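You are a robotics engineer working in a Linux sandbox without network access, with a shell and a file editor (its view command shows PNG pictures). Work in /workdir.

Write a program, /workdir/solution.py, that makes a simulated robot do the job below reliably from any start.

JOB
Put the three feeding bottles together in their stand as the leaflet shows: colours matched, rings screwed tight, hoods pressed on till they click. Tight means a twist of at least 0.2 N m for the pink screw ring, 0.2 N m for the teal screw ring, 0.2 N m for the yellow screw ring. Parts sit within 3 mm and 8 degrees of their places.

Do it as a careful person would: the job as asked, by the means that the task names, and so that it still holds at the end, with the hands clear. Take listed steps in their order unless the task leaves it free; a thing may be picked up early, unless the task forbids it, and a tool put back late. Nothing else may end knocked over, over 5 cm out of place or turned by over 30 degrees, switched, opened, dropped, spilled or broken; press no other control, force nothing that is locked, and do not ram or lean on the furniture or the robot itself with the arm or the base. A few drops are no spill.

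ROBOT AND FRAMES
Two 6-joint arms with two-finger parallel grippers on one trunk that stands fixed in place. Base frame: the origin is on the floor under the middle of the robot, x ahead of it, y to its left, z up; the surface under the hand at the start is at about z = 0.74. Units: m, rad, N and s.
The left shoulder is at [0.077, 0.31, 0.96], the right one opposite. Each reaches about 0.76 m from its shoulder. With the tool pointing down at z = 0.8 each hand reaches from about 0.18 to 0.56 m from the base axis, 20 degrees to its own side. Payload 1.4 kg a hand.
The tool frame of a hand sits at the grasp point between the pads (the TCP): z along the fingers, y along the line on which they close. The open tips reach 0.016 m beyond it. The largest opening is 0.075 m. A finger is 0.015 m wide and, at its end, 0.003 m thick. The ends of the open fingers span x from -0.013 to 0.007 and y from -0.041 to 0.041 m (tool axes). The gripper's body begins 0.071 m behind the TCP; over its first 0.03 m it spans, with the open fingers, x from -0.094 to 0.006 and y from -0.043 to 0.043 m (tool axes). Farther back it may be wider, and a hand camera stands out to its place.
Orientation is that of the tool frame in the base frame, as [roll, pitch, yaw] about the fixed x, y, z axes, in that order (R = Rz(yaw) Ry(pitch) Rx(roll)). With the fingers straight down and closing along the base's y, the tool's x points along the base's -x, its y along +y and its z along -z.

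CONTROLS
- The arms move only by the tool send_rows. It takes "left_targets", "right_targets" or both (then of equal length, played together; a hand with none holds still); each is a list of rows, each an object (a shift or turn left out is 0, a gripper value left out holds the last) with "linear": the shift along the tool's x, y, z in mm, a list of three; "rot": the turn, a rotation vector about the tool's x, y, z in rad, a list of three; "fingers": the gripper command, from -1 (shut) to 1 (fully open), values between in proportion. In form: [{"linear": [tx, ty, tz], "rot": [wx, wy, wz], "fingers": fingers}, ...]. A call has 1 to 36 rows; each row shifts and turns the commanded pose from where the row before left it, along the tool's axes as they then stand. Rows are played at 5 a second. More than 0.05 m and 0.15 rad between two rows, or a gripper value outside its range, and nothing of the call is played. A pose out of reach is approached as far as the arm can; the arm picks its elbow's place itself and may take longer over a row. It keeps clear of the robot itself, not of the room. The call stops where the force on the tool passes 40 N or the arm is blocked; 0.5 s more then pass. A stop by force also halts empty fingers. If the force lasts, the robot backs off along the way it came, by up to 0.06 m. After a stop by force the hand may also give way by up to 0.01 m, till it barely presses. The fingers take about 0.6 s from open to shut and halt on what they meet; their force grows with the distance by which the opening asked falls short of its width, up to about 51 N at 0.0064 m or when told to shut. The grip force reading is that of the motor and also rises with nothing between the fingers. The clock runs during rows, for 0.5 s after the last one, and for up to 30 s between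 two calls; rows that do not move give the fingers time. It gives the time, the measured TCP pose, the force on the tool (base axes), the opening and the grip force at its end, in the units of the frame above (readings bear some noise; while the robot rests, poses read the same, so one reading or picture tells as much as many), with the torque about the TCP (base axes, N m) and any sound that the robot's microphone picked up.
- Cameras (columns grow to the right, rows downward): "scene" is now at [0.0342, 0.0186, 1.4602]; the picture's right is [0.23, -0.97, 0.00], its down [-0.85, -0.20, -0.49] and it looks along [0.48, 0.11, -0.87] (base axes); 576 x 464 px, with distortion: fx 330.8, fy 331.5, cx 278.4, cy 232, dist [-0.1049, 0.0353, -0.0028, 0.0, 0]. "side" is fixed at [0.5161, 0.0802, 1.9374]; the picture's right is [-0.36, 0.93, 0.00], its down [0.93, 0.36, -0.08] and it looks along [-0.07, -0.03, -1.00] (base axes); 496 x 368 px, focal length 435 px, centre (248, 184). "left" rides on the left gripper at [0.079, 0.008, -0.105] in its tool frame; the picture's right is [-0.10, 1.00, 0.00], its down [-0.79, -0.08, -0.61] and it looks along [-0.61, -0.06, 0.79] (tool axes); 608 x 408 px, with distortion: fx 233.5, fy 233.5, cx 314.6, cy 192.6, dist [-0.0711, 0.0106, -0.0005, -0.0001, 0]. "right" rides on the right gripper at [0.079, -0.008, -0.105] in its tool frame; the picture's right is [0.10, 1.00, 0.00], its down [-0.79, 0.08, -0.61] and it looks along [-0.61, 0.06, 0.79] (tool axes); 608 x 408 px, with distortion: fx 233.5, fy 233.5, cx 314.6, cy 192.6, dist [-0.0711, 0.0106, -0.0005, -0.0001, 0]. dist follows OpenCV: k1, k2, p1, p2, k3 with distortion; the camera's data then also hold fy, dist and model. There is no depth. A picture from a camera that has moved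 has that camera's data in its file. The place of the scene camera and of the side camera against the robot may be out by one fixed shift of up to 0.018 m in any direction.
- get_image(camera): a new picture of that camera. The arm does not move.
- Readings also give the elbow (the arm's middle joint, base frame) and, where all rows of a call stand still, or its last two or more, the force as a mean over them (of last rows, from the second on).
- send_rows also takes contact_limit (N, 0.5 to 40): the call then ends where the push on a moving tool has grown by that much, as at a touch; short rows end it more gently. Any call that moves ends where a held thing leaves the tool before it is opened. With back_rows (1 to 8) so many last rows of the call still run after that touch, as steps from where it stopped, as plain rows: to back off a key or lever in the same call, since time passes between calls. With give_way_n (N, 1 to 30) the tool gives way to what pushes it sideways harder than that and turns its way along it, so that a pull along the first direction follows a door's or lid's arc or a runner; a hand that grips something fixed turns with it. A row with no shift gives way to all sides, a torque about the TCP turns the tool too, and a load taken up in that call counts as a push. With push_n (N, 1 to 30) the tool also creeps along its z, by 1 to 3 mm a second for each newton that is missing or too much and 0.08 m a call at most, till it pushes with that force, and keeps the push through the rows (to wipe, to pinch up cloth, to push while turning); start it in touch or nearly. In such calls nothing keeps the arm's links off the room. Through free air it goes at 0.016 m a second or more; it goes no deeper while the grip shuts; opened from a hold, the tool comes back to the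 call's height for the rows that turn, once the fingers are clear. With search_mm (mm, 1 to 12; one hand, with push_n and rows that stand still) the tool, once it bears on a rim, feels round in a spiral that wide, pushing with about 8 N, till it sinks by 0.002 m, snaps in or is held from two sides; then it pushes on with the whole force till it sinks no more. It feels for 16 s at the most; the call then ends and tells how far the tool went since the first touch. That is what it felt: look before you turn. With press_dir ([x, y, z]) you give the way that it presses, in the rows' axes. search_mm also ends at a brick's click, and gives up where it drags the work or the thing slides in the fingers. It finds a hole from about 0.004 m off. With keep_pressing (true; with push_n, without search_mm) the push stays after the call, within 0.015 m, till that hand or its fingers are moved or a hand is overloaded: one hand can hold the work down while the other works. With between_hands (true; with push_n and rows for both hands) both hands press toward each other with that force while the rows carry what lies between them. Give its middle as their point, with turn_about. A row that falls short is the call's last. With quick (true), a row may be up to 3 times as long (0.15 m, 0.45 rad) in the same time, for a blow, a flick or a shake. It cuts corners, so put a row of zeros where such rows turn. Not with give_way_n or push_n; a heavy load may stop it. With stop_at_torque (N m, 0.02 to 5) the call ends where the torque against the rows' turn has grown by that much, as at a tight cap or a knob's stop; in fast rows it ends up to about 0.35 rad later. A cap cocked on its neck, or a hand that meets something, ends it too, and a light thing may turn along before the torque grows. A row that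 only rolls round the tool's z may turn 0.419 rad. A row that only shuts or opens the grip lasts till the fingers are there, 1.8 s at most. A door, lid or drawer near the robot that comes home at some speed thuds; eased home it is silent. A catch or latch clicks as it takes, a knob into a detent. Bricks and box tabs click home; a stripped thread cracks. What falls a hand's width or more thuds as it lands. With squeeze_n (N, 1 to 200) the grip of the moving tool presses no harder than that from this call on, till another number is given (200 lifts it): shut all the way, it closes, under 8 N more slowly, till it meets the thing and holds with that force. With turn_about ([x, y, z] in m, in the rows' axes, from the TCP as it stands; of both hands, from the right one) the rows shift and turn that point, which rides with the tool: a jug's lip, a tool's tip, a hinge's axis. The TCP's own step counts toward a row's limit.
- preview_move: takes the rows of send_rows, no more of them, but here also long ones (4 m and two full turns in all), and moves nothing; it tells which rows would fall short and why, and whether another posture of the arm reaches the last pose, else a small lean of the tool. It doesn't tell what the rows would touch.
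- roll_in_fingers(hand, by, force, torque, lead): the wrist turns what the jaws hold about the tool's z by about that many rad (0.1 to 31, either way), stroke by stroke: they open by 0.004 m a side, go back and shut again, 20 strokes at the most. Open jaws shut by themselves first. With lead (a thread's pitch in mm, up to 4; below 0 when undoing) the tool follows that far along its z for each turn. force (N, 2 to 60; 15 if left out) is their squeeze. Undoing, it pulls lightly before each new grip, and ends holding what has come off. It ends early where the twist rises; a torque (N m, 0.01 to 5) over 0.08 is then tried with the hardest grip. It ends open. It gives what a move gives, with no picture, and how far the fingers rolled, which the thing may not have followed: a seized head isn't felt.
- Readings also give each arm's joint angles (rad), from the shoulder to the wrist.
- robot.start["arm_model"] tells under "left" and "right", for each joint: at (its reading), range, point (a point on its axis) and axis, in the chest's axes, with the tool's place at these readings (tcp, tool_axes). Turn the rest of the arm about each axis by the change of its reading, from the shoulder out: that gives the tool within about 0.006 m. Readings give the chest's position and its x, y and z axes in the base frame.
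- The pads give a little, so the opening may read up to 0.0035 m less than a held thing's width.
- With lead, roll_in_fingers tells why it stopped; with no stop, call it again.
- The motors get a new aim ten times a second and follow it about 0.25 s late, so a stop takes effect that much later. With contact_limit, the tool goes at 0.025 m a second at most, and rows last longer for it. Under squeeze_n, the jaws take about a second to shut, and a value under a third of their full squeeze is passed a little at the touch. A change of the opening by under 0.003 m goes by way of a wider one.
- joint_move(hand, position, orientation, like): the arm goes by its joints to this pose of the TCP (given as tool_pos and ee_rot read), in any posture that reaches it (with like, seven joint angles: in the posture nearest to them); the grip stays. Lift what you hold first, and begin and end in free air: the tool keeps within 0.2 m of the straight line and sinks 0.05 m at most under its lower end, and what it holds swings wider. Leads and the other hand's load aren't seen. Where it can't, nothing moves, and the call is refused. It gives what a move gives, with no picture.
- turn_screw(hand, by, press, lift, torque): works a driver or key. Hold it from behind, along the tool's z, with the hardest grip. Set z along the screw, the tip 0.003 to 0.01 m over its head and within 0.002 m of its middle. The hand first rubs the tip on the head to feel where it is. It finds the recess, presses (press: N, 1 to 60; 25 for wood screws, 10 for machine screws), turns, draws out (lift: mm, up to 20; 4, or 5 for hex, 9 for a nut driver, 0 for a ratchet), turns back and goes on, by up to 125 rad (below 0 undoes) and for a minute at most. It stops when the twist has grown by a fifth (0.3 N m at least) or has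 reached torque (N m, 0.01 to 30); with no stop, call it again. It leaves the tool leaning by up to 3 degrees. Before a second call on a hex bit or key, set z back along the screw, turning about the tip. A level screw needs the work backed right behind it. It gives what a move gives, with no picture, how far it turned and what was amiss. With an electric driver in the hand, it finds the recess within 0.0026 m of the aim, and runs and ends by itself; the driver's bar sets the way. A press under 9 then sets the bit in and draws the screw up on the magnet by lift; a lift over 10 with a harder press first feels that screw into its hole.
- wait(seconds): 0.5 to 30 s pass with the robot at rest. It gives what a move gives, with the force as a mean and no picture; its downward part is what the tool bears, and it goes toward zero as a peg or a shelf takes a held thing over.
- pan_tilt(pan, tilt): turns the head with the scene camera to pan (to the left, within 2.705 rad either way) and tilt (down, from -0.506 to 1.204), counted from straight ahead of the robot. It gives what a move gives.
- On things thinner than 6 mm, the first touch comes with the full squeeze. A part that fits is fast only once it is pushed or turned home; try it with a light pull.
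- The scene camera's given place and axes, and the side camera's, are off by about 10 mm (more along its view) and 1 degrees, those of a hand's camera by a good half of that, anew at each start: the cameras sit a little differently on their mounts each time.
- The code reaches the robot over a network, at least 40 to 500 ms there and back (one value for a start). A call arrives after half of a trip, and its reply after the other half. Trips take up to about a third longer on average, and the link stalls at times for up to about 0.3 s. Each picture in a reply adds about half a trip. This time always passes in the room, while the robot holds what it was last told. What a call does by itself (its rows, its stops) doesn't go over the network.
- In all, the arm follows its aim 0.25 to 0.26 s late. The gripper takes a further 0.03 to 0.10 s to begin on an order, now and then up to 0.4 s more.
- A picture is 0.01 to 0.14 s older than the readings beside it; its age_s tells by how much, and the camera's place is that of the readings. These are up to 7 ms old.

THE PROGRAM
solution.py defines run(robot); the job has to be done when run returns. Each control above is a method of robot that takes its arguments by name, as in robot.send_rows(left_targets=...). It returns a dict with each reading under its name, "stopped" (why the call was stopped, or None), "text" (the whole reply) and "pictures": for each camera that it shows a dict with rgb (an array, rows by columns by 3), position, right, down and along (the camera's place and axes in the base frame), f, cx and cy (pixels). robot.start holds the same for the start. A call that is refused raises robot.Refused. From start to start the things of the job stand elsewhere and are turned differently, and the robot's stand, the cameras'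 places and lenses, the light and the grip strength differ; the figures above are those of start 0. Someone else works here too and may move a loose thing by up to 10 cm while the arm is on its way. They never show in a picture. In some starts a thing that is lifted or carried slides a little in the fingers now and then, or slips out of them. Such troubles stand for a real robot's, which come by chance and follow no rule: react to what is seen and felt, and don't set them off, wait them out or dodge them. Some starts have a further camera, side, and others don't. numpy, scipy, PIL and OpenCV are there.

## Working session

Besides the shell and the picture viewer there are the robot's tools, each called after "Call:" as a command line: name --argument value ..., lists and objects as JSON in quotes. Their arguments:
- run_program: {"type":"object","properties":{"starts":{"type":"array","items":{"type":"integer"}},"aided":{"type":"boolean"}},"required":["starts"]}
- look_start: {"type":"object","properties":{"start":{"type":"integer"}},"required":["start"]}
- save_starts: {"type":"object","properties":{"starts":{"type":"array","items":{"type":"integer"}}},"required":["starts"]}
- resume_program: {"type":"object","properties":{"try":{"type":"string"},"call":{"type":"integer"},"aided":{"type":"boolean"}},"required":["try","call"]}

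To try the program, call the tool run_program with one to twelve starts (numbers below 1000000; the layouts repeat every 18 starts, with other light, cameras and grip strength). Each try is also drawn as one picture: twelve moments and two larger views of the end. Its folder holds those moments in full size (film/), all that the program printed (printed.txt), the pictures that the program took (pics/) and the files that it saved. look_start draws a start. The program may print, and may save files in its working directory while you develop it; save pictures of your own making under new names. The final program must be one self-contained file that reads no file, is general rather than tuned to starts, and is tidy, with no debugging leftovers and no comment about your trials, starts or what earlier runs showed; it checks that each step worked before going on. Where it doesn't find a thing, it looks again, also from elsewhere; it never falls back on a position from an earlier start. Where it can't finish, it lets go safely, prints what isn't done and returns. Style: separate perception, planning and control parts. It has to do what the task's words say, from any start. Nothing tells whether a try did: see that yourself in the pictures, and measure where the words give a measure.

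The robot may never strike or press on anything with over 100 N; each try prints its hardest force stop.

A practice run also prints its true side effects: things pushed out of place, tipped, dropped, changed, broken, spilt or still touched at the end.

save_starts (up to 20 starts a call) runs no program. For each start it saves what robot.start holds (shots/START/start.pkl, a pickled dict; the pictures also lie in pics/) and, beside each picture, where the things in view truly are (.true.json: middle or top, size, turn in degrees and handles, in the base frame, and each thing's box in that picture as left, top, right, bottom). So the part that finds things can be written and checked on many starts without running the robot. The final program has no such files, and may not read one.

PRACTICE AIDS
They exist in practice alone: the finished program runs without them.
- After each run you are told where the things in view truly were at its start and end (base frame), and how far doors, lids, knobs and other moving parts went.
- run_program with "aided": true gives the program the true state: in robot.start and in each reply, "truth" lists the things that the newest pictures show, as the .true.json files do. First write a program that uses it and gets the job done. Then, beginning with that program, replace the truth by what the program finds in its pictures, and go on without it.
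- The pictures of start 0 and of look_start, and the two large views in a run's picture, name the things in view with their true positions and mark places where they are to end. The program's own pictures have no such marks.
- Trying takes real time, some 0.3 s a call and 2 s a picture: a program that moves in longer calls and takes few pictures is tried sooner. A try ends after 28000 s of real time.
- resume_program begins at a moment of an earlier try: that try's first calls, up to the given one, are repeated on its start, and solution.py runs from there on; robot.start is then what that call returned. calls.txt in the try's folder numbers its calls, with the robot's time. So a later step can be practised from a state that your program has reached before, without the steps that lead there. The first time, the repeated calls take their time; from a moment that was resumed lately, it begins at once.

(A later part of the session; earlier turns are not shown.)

View /tmp/end_051.png

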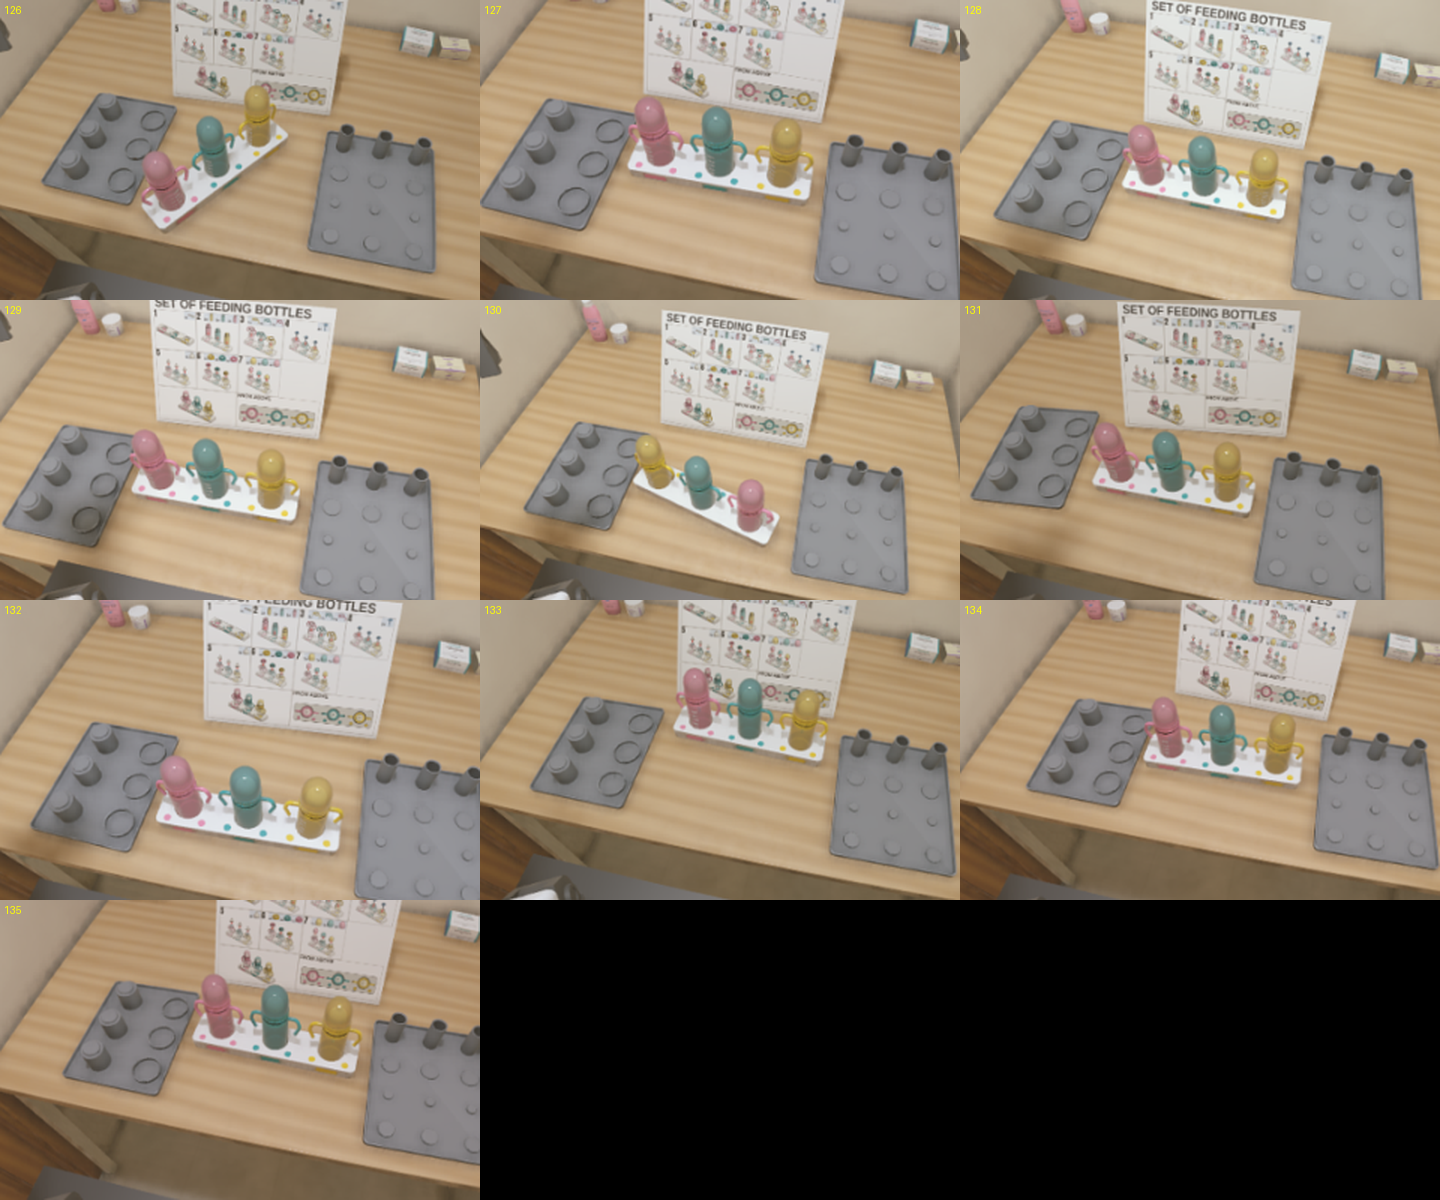

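View /tmp/endh_051.png

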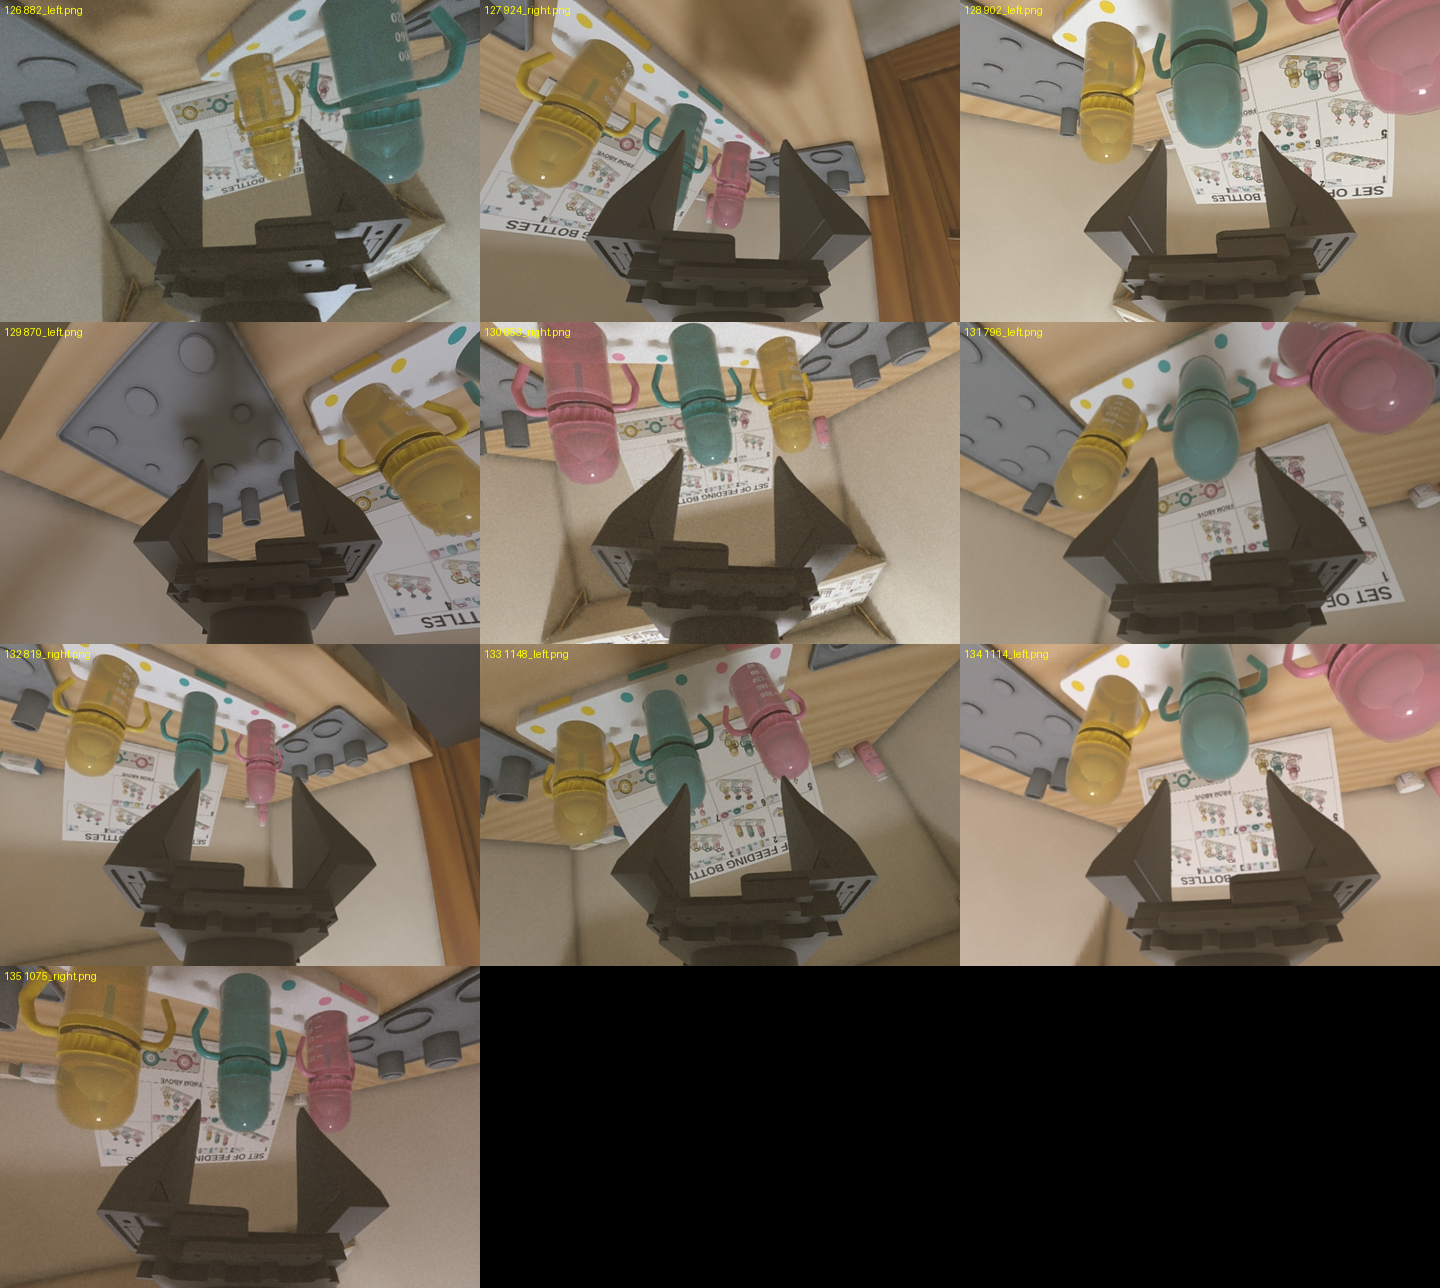

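Call:
run_program --starts '[136,137,138,139,140,141,142,143]'

```text
start 136: the program ran to its end; ended at 1843 s after 823 calls; force stops 0; side effects: none; picture: runs/052_start136/film.png
truly, at the start (base frame, m): white bottle stand middle [0.37, 0.21, 0.754], turned -19.0 degrees; pink feeding bottle middle [0.38, 0.49, 0.806], turned -90.0 degrees; pink handle collar middle [0.526, 0.63, 0.769], turned -36.0 degrees; vent straw middle [0.318, 0.044, 0.753], turned -104.0 degrees; teat middle [0.577, -0.351, 0.76], turned 124.0 degrees; teal feeding bottle middle [0.485, 0.357, 0.802], turned -83.0 degrees; teal handle collar middle [0.246, 0.668, 0.767], turned 54.0 degrees; vent straw middle [0.477, 0.032, 0.758], turned 150.0 degrees; teat middle [0.429, -0.347, 0.76], turned -91.0 degrees; yellow feeding bottle middle [0.332, 0.366, 0.802], turned -121.0 degrees; yellow handle collar middle [0.38, 0.607, 0.775], turned -90.0 degrees; vent straw middle [0.529, -0.13, 0.76], turned 3.0 degrees; teat middle [0.342, -0.211, 0.764], turned -90.0 degrees; pink screw ring middle [0.262, -0.211, 0.754], turned -90.0 degrees; pink teat hood middle [0.701, -0.047, 0.766], turned -74.0 degrees; teal screw ring middle [0.388, 0.045, 0.75], turned 180.0 degrees
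truly, at the end (base frame, m): white bottle stand middle [0.437, 0.211, 0.754], turned -43.0 degrees; pink feeding bottle middle [0.429, 0.377, 0.768], turned -122.0 degrees; pink handle collar middle [0.412, 0.388, 0.765], turned -120.0 degrees; vent straw middle [0.44, 0.215, 0.841], turned 80.0 degrees; teat middle [0.356, 0.422, 0.767], turned -122.0 degrees; teal feeding bottle middle [0.44, 0.215, 0.808], turned -148.0 degrees; teal handle collar middle [0.44, 0.215, 0.825], turned -42.0 degrees; vent straw middle [0.531, 0.131, 0.841], turned 72.0 degrees; teat middle [0.531, 0.13, 0.892], turned -43.0 degrees; yellow feeding bottle middle [0.531, 0.13, 0.808], turned -168.0 degrees; yellow handle collar middle [0.531, 0.131, 0.825], turned 135.0 degrees; vent straw middle [0.4, 0.395, 0.766], turned -121.0 degrees; teat middle [0.44, 0.214, 0.892], turned -95.0 degrees; pink screw ring middle [0.378, 0.409, 0.768], turned 58.0 degrees; pink teat hood middle [0.701, -0.047, 0.766], turned -74.0 degrees; teal screw ring middle [0.44, 0.215, 0.867], turned 22.0 degrees
The bottle of the pink bottle: done
The bottle of the teal bottle: done
The bottle of the yellow bottle: done
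The collar of the teal bottle: done
The collar of the yellow bottle: done
The collar of the pink bottle: done
The straw of the teal bottle: done
The straw of the yellow bottle: done
The straw of the pink bottle: done
The teat of the pink bottle: done
The teat of the teal bottle: done
The teat of the yellow bottle: done
The ring of the teal bottle: done, 534 degrees down its thread
The ring of the yellow bottle: done, 541 degrees down its thread
The ring of the pink bottle: the left arm fell short
The ring of the pink bottle: the fingers did not close well on the pink ring
The ring of the pink bottle: the fingers did not close well on the pink ring
The ring of the pink bottle: the fingers did not close well on the pink ring
The ring of the pink bottle: the fingers did not close well on the pink ring
The ring of the pink bottle: the fingers did not close well on the pink ring
The ring of the pink bottle: the fingers did not close well on the pink ring
The ring of the pink bottle: the fingers did not close well on the pink ring
The hood of the yellow bottle: the stand is not where it was
The hood of the yellow bottle: done
The hood of the teal bottle: done
The handles of the teal bottle: done
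The handles of the yellow bottle: done
Not done: ring of the pink bottle, hood of the pink bottle, handles of the pink bottle

start 137: the program ran to its end; ended at 2371 s after 985 calls; force stops 0; side effects: none; picture: runs/052_start137/film.png
truly, at the start (base frame, m): white bottle stand middle [0.478, 0.187, 0.754], turned 101.0 degrees; pink feeding bottle middle [0.45, 0.5, 0.806], turned -178.0 degrees; pink handle collar middle [0.435, 0.609, 0.771], turned 177.0 degrees; vent straw middle [0.342, -0.075, 0.761], turned -13.0 degrees; teat middle [0.298, -0.352, 0.76], turned -88.0 degrees; teal feeding bottle middle [0.285, 0.322, 0.802], turned -11.0 degrees; teal handle collar middle [0.303, 0.623, 0.769], turned -32.0 degrees; vent straw middle [0.556, -0.14, 0.755], turned -103.0 degrees; teat middle [0.627, -0.291, 0.76], turned 122.0 degrees; yellow feeding bottle middle [0.284, 0.225, 0.802], turned 40.0 degrees; yellow handle collar middle [0.683, 0.469, 0.767], turned 79.0 degrees; vent straw middle [0.474, -0.365, 0.753], turned 179.0 degrees; teat middle [0.361, 0.038, 0.76], turned -104.0 degrees; pink screw ring middle [0.262, -0.261, 0.754], turned -90.0 degrees; pink teat hood middle [0.421, -0.173, 0.77], turned -90.0 degrees; teal screw ring middle [0.274, 0.064, 0.75], turned -4.0 degrees
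truly, at the end (base frame, m): white bottle stand middle [0.479, 0.187, 0.754], turned 100.0 degrees; pink feeding bottle middle [0.497, 0.064, 0.808], turned 131.0 degrees; pink handle collar middle [0.498, 0.064, 0.825], turned 100.0 degrees; vent straw middle [0.497, 0.064, 0.841], turned 63.0 degrees; teat middle [0.451, 0.31, 0.892], turned 7.0 degrees; teal feeding bottle middle [0.474, 0.187, 0.808], turned -39.0 degrees; teal handle collar middle [0.474, 0.187, 0.825], turned 100.0 degrees; vent straw middle [0.451, 0.31, 0.841], turned 72.0 degrees; teat middle [0.474, 0.187, 0.892], turned 147.0 degrees; yellow feeding bottle middle [0.451, 0.309, 0.808], turned 69.0 degrees; yellow handle collar middle [0.45, 0.31, 0.825], turned 100.0 degrees; vent straw middle [0.474, 0.187, 0.841], turned 148.0 degrees; teat middle [0.391, 0.307, 0.76], turned -123.0 degrees; pink screw ring middle [0.497, 0.064, 0.867], turned -165.0 degrees; pink teat hood middle [0.497, 0.064, 0.898], turned -66.0 degrees; teal screw ring middle [0.474, 0.187, 0.867], turned -160.0 degrees
The bottle of the yellow bottle: done
The bottle of the teal bottle: done
The bottle of the pink bottle: done
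The collar of the teal bottle: done
The collar of the pink bottle: done
The collar of the yellow bottle: done
The straw of the pink bottle: done
The straw of the teal bottle: done
The straw of the yellow bottle: done
The teat of the yellow bottle: the white teat is not in its seat
The teat of the pink bottle: done
The teat of the teal bottle: done
The teat of the yellow bottle: the white teat is not in its seat
The teat of the yellow bottle: the white teat is not where it was
The teat of the yellow bottle: the white teat is not where it was
The teat of the yellow bottle: the white teat is not where it was
The teat of the yellow bottle: the white teat did not go down into its seat
The teat of the yellow bottle: done
The ring of the teal bottle: done, 539 degrees down its thread
The ring of the pink bottle: done, 535 degrees down its thread
The ring of the yellow bottle: done, 539 degrees down its thread
The hood of the pink bottle: done
The hood of the yellow bottle: done
The hood of the teal bottle: done
The handles of the pink bottle: done
The handles of the teal bottle: done
The handles of the yellow bottle: done
All three bottles are put together.

start 138: the program ran to its end; ended at 1792 s after 823 calls; force stops 0; side effects: none; picture: runs/052_start138/film.png
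truly, at the start (base frame, m): white bottle stand middle [0.455, 0.175, 0.754], turned -90.0 degrees; pink feeding bottle middle [0.282, 0.344, 0.802], turned 118.0 degrees; pink handle collar middle [0.54, 0.456, 0.76], turned -1.0 degrees; vent straw middle [0.342, -0.062, 0.757], turned 83.0 degrees; teat middle [0.546, 0.061, 0.76], turned -41.0 degrees; teal feeding bottle middle [0.266, 0.256, 0.802], turned -11.0 degrees; teal handle collar middle [0.282, 0.622, 0.756], turned 148.0 degrees; vent straw middle [0.369, -0.311, 0.758], turned 55.0 degrees; teat middle [0.656, -0.195, 0.76], turned 107.0 degrees; yellow feeding bottle middle [0.367, 0.362, 0.802], turned -80.0 degrees; yellow handle collar middle [0.43, 0.557, 0.775], turned -90.0 degrees; vent straw middle [0.51, -0.359, 0.753], turned -112.0 degrees; teat middle [0.71, -0.336, 0.76], turned 34.0 degrees; pink screw ring middle [0.312, -0.261, 0.754], turned -90.0 degrees; pink teat hood middle [0.471, -0.173, 0.77], turned -90.0 degrees; teal screw ring middle [0.33, 0.086, 0.75], turned -56.0 degrees
truly, at the end (base frame, m): white bottle stand middle [0.455, 0.175, 0.754], turned -90.0 degrees; pink feeding bottle middle [0.458, 0.3, 0.808], turned 90.0 degrees; pink handle collar middle [0.459, 0.301, 0.825], turned 90.0 degrees; vent straw middle [0.459, 0.301, 0.841], turned 114.0 degrees; teat middle [0.458, 0.301, 0.892], turned -33.0 degrees; teal feeding bottle middle [0.458, 0.175, 0.808], turned -12.0 degrees; teal handle collar middle [0.458, 0.175, 0.825], turned 88.0 degrees; vent straw middle [0.458, 0.175, 0.841], turned 137.0 degrees; teat middle [0.458, 0.049, 0.892], turned 83.0 degrees; yellow feeding bottle middle [0.458, 0.05, 0.808], turned -118.0 degrees; yellow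 handle collar middle [0.458, 0.049, 0.825], turned 90.0 degrees; vent straw middle [0.458, 0.049, 0.841], turned 73.0 degrees; teat middle [0.458, 0.175, 0.892], turned 87.0 degrees; pink screw ring middle [0.458, 0.3, 0.867], turned 141.0 degrees; pink teat hood middle [0.458, 0.3, 0.898], turned -41.0 degrees; teal screw ring middle [0.458, 0.175, 0.867], turned 138.0 degrees
The bottle of the pink bottle: done
The bottle of the teal bottle: done
The bottle of the yellow bottle: done
The collar of the yellow bottle: done
The collar of the pink bottle: done
The collar of the teal bottle: done
The straw of the teal bottle: done
The straw of the pink bottle: done
The straw of the yellow bottle: done
The teat of the teal bottle: done
The teat of the yellow bottle: done
The teat of the pink bottle: done
The ring of the teal bottle: done, 537 degrees down its thread
The ring of the yellow bottle: done, 536 degrees down its thread
The ring of the pink bottle: done, 539 degrees down its thread
The hood of the yellow bottle: done
The hood of the pink bottle: done
The hood of the teal bottle: the teal hood has moved
The hood of the teal bottle: done
The handles of the pink bottle: done
The handles of the teal bottle: done
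The handles of the yellow bottle: done
All three bottles are put together.

start 139: the program ran to its end; ended at 2716 s after 1010 calls; force stops 0; side effects: none; picture: runs/052_start139/film.png
truly, at the start (base frame, m): white bottle stand middle [0.505, 0.125, 0.754], turned -90.0 degrees; pink feeding bottle middle [0.39, 0.243, 0.802], turned 143.0 degrees; pink handle collar middle [0.572, 0.507, 0.775], turned -90.0 degrees; vent straw middle [0.599, 0.124, 0.753], turned -40.0 degrees; teat middle [0.416, -0.039, 0.76], turned 61.0 degrees; teal feeding bottle middle [0.682, 0.498, 0.802], turned -68.0 degrees; teal handle collar middle [0.343, 0.371, 0.769], turned 53.0 degrees; vent straw middle [0.569, -0.195, 0.757], turned -24.0 degrees; teat middle [0.436, -0.192, 0.764], turned 26.0 degrees; yellow feeding bottle middle [0.616, 0.302, 0.802], turned 145.0 degrees; yellow handle collar middle [0.48, 0.507, 0.775], turned -90.0 degrees; vent straw middle [0.581, -0.075, 0.758], turned 159.0 degrees; teat middle [0.405, -0.461, 0.76], turned 175.0 degrees; pink screw ring middle [0.362, -0.311, 0.754], turned -90.0 degrees; pink teat hood middle [0.667, -0.405, 0.766], turned 178.0 degrees; teal screw ring middle [0.343, 0.117, 0.75], turned -93.0 degrees
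truly, at the end (base frame, m): white bottle stand middle [0.522, 0.117, 0.754], turned -91.0 degrees; pink feeding bottle middle [0.53, 0.235, 0.812], turned 146.0 degrees; pink handle collar middle [0.531, 0.232, 0.829], turned -88.0 degrees; vent straw middle [0.522, -0.008, 0.841], turned 70.0 degrees; teat middle [0.533, 0.222, 0.895], turned 113.0 degrees; teal feeding bottle middle [0.525, 0.117, 0.808], turned -110.0 degrees; teal handle collar middle [0.525, 0.117, 0.825], turned -91.0 degrees; vent straw middle [0.531, 0.23, 0.844], turned 72.0 degrees; teat middle [0.525, 0.117, 0.892], turned 47.0 degrees; yellow feeding bottle middle [0.523, -0.008, 0.808], turned 112.0 degrees; yellow handle collar middle [0.522, -0.008, 0.825], turned 90.0 degrees; vent straw middle [0.525, 0.117, 0.841], turned 112.0 degrees; teat middle [0.522, -0.008, 0.892], turned -81.0 degrees; pink screw ring middle [0.532, 0.227, 0.871], turned 175.0 degrees; pink teat hood middle [0.388, 0.159, 0.767], turned 123.0 degrees; teal screw ring middle [0.525, 0.117, 0.867], turned 104.0 degrees
The bottle of the pink bottle: done
The bottle of the yellow bottle: done
The bottle of the teal bottle: done
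The collar of the teal bottle: the stand is not where it was
The collar of the teal bottle: done
The collar of the pink bottle: done
The collar of the yellow bottle: done
The straw of the yellow bottle: done
The straw of the pink bottle: done
The straw of the teal bottle: done
The teat of the pink bottle: done
The teat of the teal bottle: done
The teat of the yellow bottle: done
The ring of the teal bottle: done, 540 degrees down its thread
The ring of the yellow bottle: done, 539 degrees down its thread
The ring of the pink bottle: done, 539 degrees down its thread
The hood of the yellow bottle: done
The hood of the pink bottle: the pink hood slipped out of the fingers
The hood of the teal bottle: done
The hood of the pink bottle: the fingers did not close well on the pink hood
The hood of the pink bottle: the pink hood slid in the fingers
The hood of the pink bottle: the pink hood slipped out of the fingers
The hood of the pink bottle: the left hand is held off its aim
The hood of the pink bottle: the left hand is held off its aim
The hood of the pink bottle: the left hand is held off its aim
The hood of the pink bottle: the left hand is held off its aim
The handles of the teal bottle: done
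The handles of the yellow bottle: done
Not done: hood of the pink bottle, handles of the pink bottle

start 140: the program ran to its end; ended at 1909 s after 836 calls; force stops 0; side effects: none; picture: runs/052_start140/film.png
truly, at the start (base frame, m): white bottle stand middle [0.455, 0.125, 0.754], turned -90.0 degrees; pink feeding bottle middle [0.644, 0.374, 0.802], turned 0.0 degrees; pink handle collar middle [0.522, 0.507, 0.775], turned -90.0 degrees; vent straw middle [0.336, -0.011, 0.753], turned -149.0 degrees; teat middle [0.554, -0.017, 0.76], turned 16.0 degrees; teal feeding bottle middle [0.522, 0.39, 0.806], turned -90.0 degrees; teal handle collar middle [0.325, 0.181, 0.767], turned -43.0 degrees; vent straw middle [0.641, -0.27, 0.753], turned -147.0 degrees; teat middle [0.392, -0.223, 0.764], turned -90.0 degrees; yellow feeding bottle middle [0.353, 0.448, 0.806], turned 101.0 degrees; yellow handle collar middle [0.272, 0.419, 0.767], turned 95.0 degrees; vent straw middle [0.529, -0.387, 0.753], turned -61.0 degrees; teat middle [0.697, -0.321, 0.76], turned -131.0 degrees; pink screw ring middle [0.428, -0.398, 0.75], turned -156.0 degrees; pink teat hood middle [0.643, -0.171, 0.766], turned 26.0 degrees; teal screw ring middle [0.257, -0.05, 0.75], turned 91.0 degrees
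truly, at the end (base frame, m): white bottle stand middle [0.455, 0.124, 0.754], turned -90.0 degrees; pink feeding bottle middle [0.459, 0.249, 0.808], turned 30.0 degrees; pink handle collar middle [0.459, 0.25, 0.825], turned 89.0 degrees; vent straw middle [0.458, 0.124, 0.841], turned 119.0 degrees; teat middle [0.459, 0.0, 0.892], turned -23.0 degrees; teal feeding bottle middle [0.458, 0.124, 0.808], turned -122.0 degrees; teal handle collar middle [0.458, 0.124, 0.825], turned -90.0 degrees; vent straw middle [0.459, 0.25, 0.841], turned 157.0 degrees; teat middle [0.46, 0.249, 0.892], turned -46.0 degrees; yellow feeding bottle middle [0.458, 0.0, 0.808], turned 34.0 degrees; yellow handle collar middle [0.459, 0.0, 0.825], turned -88.0 degrees; vent straw middle [0.458, 0.0, 0.841], turned 34.0 degrees; teat middle [0.458, 0.124, 0.892], turned -108.0 degrees; pink screw ring middle [0.459, 0.249, 0.867], turned -127.0 degrees; pink teat hood middle [0.459, 0.249, 0.898], turned 123.0 degrees; teal screw ring middle [0.458, 0.124, 0.867], turned -41.0 degrees
The bottle of the teal bottle: done
The bottle of the yellow bottle: done
The bottle of the pink bottle: done
The collar of the teal bottle: done
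The collar of the yellow bottle: done
The collar of the pink bottle: done
The straw of the teal bottle: done
The straw of the yellow bottle: done
The straw of the pink bottle: the blue straw has moved
The straw of the pink bottle: done
The teat of the teal bottle: done
The teat of the pink bottle: done
The teat of the yellow bottle: done
The ring of the teal bottle: done, 536 degrees down its thread
The ring of the yellow bottle: done, 535 degrees down its thread
The ring of the pink bottle: done, 541 degrees down its thread
The hood of the teal bottle: done
The hood of the yellow bottle: done
The hood of the pink bottle: done
The handles of the pink bottle: done
The handles of the teal bottle: done
The handles of the yellow bottle: done
All three bottles are put together.

start 141: the program ran to its end; ended at 2021 s after 887 calls; force stops 0; side effects: none; picture: runs/052_start141/film.png
truly, at the start (base frame, m): white bottle stand middle [0.455, 0.175, 0.754], turned -90.0 degrees; pink feeding bottle middle [0.43, 0.44, 0.806], turned -90.0 degrees; pink handle collar middle [0.574, 0.624, 0.767], turned -50.0 degrees; vent straw middle [0.477, -0.323, 0.753], turned 66.0 degrees; teat middle [0.748, -0.087, 0.76], turned 116.0 degrees; teal feeding bottle middle [0.331, 0.304, 0.802], turned -161.0 degrees; teal handle collar middle [0.413, 0.627, 0.769], turned -105.0 degrees; vent straw middle [0.288, 0.004, 0.753], turned -76.0 degrees; teat middle [0.412, -0.173, 0.764], turned -90.0 degrees; yellow feeding bottle middle [0.338, 0.44, 0.806], turned -90.0 degrees; yellow handle collar middle [0.555, 0.34, 0.767], turned 91.0 degrees; vent straw middle [0.755, -0.111, 0.753], turned -110.0 degrees; teat middle [0.241, -0.266, 0.76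], turned -122.0 degrees; pink screw ring middle [0.291, -0.375, 0.75], turned -5.0 degrees; pink teat hood middle [0.491, -0.173, 0.77], turned -90.0 degrees; teal screw ring middle [0.302, 0.178, 0.75], turned 10.0 degrees
truly, at the end (base frame, m): white bottle stand middle [0.455, 0.175, 0.754], turned -90.0 degrees; pink feeding bottle middle [0.459, 0.3, 0.808], turned -108.0 degrees; pink handle collar middle [0.459, 0.3, 0.825], turned -90.0 degrees; teat middle [0.459, 0.301, 0.892], turned -157.0 degrees; teal feeding bottle middle [0.458, 0.175, 0.808], turned 176.0 degrees; teal handle collar middle [0.459, 0.175, 0.825], turned 89.0 degrees; vent straw middle [0.459, 0.3, 0.841], turned 41.0 degrees; teat middle [0.459, 0.049, 0.892], turned -89.0 degrees; yellow feeding bottle middle [0.459, 0.05, 0.808], turned -155.0 degrees; yellow handle collar middle [0.459, 0.049, 0.825], turned -93.0 degrees; vent straw middle [0.459, 0.05, 0.841], turned 8.0 degrees; teat middle [0.458, 0.175, 0.892], turned -64.0 degrees; pink screw ring middle [0.459, 0.3, 0.867], turned -142.0 degrees; pink teat hood middle [0.459, 0.3, 0.898], turned -45.0 degrees; teal screw ring middle [0.458, 0.175, 0.867], turned -162.0 degrees; teal teat hood middle [0.458, 0.175, 0.898], turned 98.0 degrees
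The bottle of the teal bottle: done
The bottle of the pink bottle: done
The bottle of the yellow bottle: done
The collar of the teal bottle: done
The collar of the yellow bottle: done
The collar of the pink bottle: done
The straw of the yellow bottle: the blue straw has moved
The straw of the teal bottle: the blue straw is not in its seat
The straw of the pink bottle: done
The straw of the yellow bottle: done
The straw of the teal bottle: done
The teat of the yellow bottle: done
The teat of the teal bottle: done
The teat of the pink bottle: done
The ring of the teal bottle: done, 538 degrees down its thread
The ring of the yellow bottle: done, 540 degrees down its thread
The ring of the pink bottle: the pink ring did not go down into its seat
The ring of the pink bottle: done, 539 degrees down its thread
The hood of the teal bottle: done
The hood of the yellow bottle: done
The hood of the pink bottle: done
The handles of the pink bottle: done
The handles of the teal bottle: done
The handles of the yellow bottle: done
All three bottles are put together.

start 142: the program ran to its end; ended at 1931 s after 944 calls; force stops 0; side effects: none; picture: runs/052_start142/film.png
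truly, at the start (base frame, m): white bottle stand middle [0.521, 0.068, 0.754], turned -95.0 degrees; pink feeding bottle middle [0.405, 0.243, 0.802], turned -84.0 degrees; pink handle collar middle [0.701, 0.417, 0.769], turned -6.0 degrees; vent straw middle [0.634, 0.026, 0.753], turned 86.0 degrees; teat middle [0.413, -0.106, 0.76], turned 6.0 degrees; teal feeding bottle middle [0.349, 0.421, 0.802], turned -9.0 degrees; teal handle collar middle [0.436, 0.462, 0.775], turned -90.0 degrees; vent straw middle [0.671, -0.439, 0.753], turned -56.0 degrees; teat middle [0.506, -0.457, 0.76], turned -68.0 degrees; yellow feeding bottle middle [0.379, 0.149, 0.802], turned -67.0 degrees; yellow handle collar middle [0.528, 0.462, 0.775], turned -90.0 degrees; vent straw middle [0.71, -0.403, 0.753], turned -75.0 degrees; teat middle [0.739, -0.248, 0.76], turned 112.0 degrees; pink screw ring middle [0.382, -0.433, 0.75], turned -16.0 degrees; pink teat hood middle [0.571, -0.273, 0.77], turned -90.0 degrees; teal screw ring middle [0.398, -0.033, 0.75], turned -11.0 degrees
truly, at the end (base frame, m): white bottle stand middle [0.52, 0.068, 0.754], turned -95.0 degrees; pink feeding bottle middle [0.535, 0.192, 0.808], turned -122.0 degrees; pink handle collar middle [0.535, 0.191, 0.825], turned -96.0 degrees; vent straw middle [0.524, 0.068, 0.841], turned 75.0 degrees; teat middle [0.524, 0.068, 0.892], turned 50.0 degrees; teal feeding bottle middle [0.524, 0.067, 0.808], turned -59.0 degrees; teal handle collar middle [0.523, 0.068, 0.825], turned -96.0 degrees; vent straw middle [0.512, -0.057, 0.841], turned 23.0 degrees; teat middle [0.512, -0.057, 0.892], turned -21.0 degrees; yellow feeding bottle middle [0.513, -0.057, 0.808], turned -90.0 degrees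; yellow handle collar middle [0.513, -0.057, 0.825], turned 85.0 degrees; vent straw middle [0.534, 0.192, 0.841], turned -149.0 degrees; teat middle [0.534, 0.192, 0.892], turned 98.0 degrees; pink screw ring middle [0.535, 0.192, 0.867], turned -42.0 degrees; pink teat hood middle [0.535, 0.192, 0.898], turned -21.0 degrees; teal screw ring middle [0.524, 0.067, 0.867], turned -180.0 degrees
The bottle of the teal bottle: done
The bottle of the pink bottle: done
The bottle of the yellow bottle: done
The collar of the pink bottle: done
The collar of the teal bottle: done
The collar of the yellow bottle: done
The straw of the yellow bottle: done
The straw of the teal bottle: done
The straw of the pink bottle: done
The teat of the teal bottle: done
The teat of the yellow bottle: done
The teat of the pink bottle: done
The ring of the teal bottle: the teal ring did not go down into its seat
The ring of the teal bottle: done, 539 degrees down its thread
The ring of the yellow bottle: done, 537 degrees down its thread
The ring of the pink bottle: done, 537 degrees down its thread
The hood of the yellow bottle: done
The hood of the teal bottle: done
The hood of the pink bottle: done
The handles of the pink bottle: done
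The handles of the teal bottle: done
The handles of the yellow bottle: done
All three bottles are put together.

start 143: the program ran to its end; ended at 2077 s after 885 calls; force stops 0; side effects: none; picture: runs/052_start143/film.png
truly, at the start (base frame, m): white bottle stand middle [0.494, 0.15, 0.754], turned -91.0 degrees; pink feeding bottle middle [0.593, 0.139, 0.802], turned -82.0 degrees; pink handle collar middle [0.658, 0.567, 0.756], turned -26.0 degrees; vent straw middle [0.554, -0.098, 0.758], turned 2.0 degrees; teat middle [0.712, -0.357, 0.76], turned 121.0 degrees; teal feeding bottle middle [0.626, 0.3, 0.802], turned -124.0 degrees; teal handle collar middle [0.325, 0.587, 0.767], turned -164.0 degrees; vent straw middle [0.675, -0.212, 0.753], turned 164.0 degrees; teat middle [0.309, -0.034, 0.76], turned 101.0 degrees; yellow feeding bottle middle [0.37, 0.178, 0.802], turned 159.0 degrees; yellow handle collar middle [0.529, 0.579, 0.769], turned 93.0 degrees; vent straw middle [0.56, -0.426, 0.753], turned 154.0 degrees; teat middle [0.442, -0.311, 0.764], turned -90.0 degrees; pink screw ring middle [0.38, -0.408, 0.75], turned 163.0 degrees; pink teat hood middle [0.554, -0.275, 0.77], turned 159.0 degrees; teal screw ring middle [0.449, -0.13, 0.754], turned 22.0 degrees
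truly, at the end (base frame, m): white bottle stand middle [0.495, 0.15, 0.754], turned -91.0 degrees; pink feeding bottle middle [0.501, 0.274, 0.808], turned -67.0 degrees; pink handle collar middle [0.501, 0.274, 0.825], turned -92.0 degrees; vent straw middle [0.498, 0.149, 0.841], turned 60.0 degrees; teat middle [0.499, 0.149, 0.892], turned 156.0 degrees; teal feeding bottle middle [0.498, 0.149, 0.808], turned -140.0 degrees; teal handle collar middle [0.498, 0.149, 0.825], turned 89.0 degrees; vent straw middle [0.501, 0.274, 0.841], turned 144.0 degrees; teat middle [0.501, 0.273, 0.892], turned 100.0 degrees; yellow feeding bottle middle [0.495, 0.024, 0.808], turned 158.0 degrees; yellow handle collar middle [0.495, 0.025, 0.825], turned -92.0 degrees; vent straw middle [0.495, 0.024, 0.841], turned 141.0 degrees; teat middle [0.496, 0.025, 0.892], turned 0.0 degrees; pink screw ring middle [0.501, 0.274, 0.867], turned 21.0 degrees; pink teat hood middle [0.501, 0.274, 0.898], turned -110.0 degrees; teal screw ring middle [0.498, 0.149, 0.867], turned -104.0 degrees
The bottle of the yellow bottle: done
The bottle of the pink bottle: done
The bottle of the teal bottle: done
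The collar of the teal bottle: done
The collar of the yellow bottle: done
The collar of the pink bottle: done
The straw of the yellow bottle: done
The straw of the teal bottle: done
The straw of the pink bottle: done
The teat of the pink bottle: done
The teat of the yellow bottle: done
The teat of the teal bottle: the white teat has moved
The teat of the teal bottle: done
The ring of the teal bottle: done, 536 degrees down its thread
The ring of the yellow bottle: done, 535 degrees down its thread
The ring of the pink bottle: done, 535 degrees down its thread
The hood of the yellow bottle: done
The hood of the teal bottle: done
The hood of the pink bottle: done
The handles of the pink bottle: done
The handles of the teal bottle: done
The handles of the yellow bottle: done
All three bottles are put together.
```

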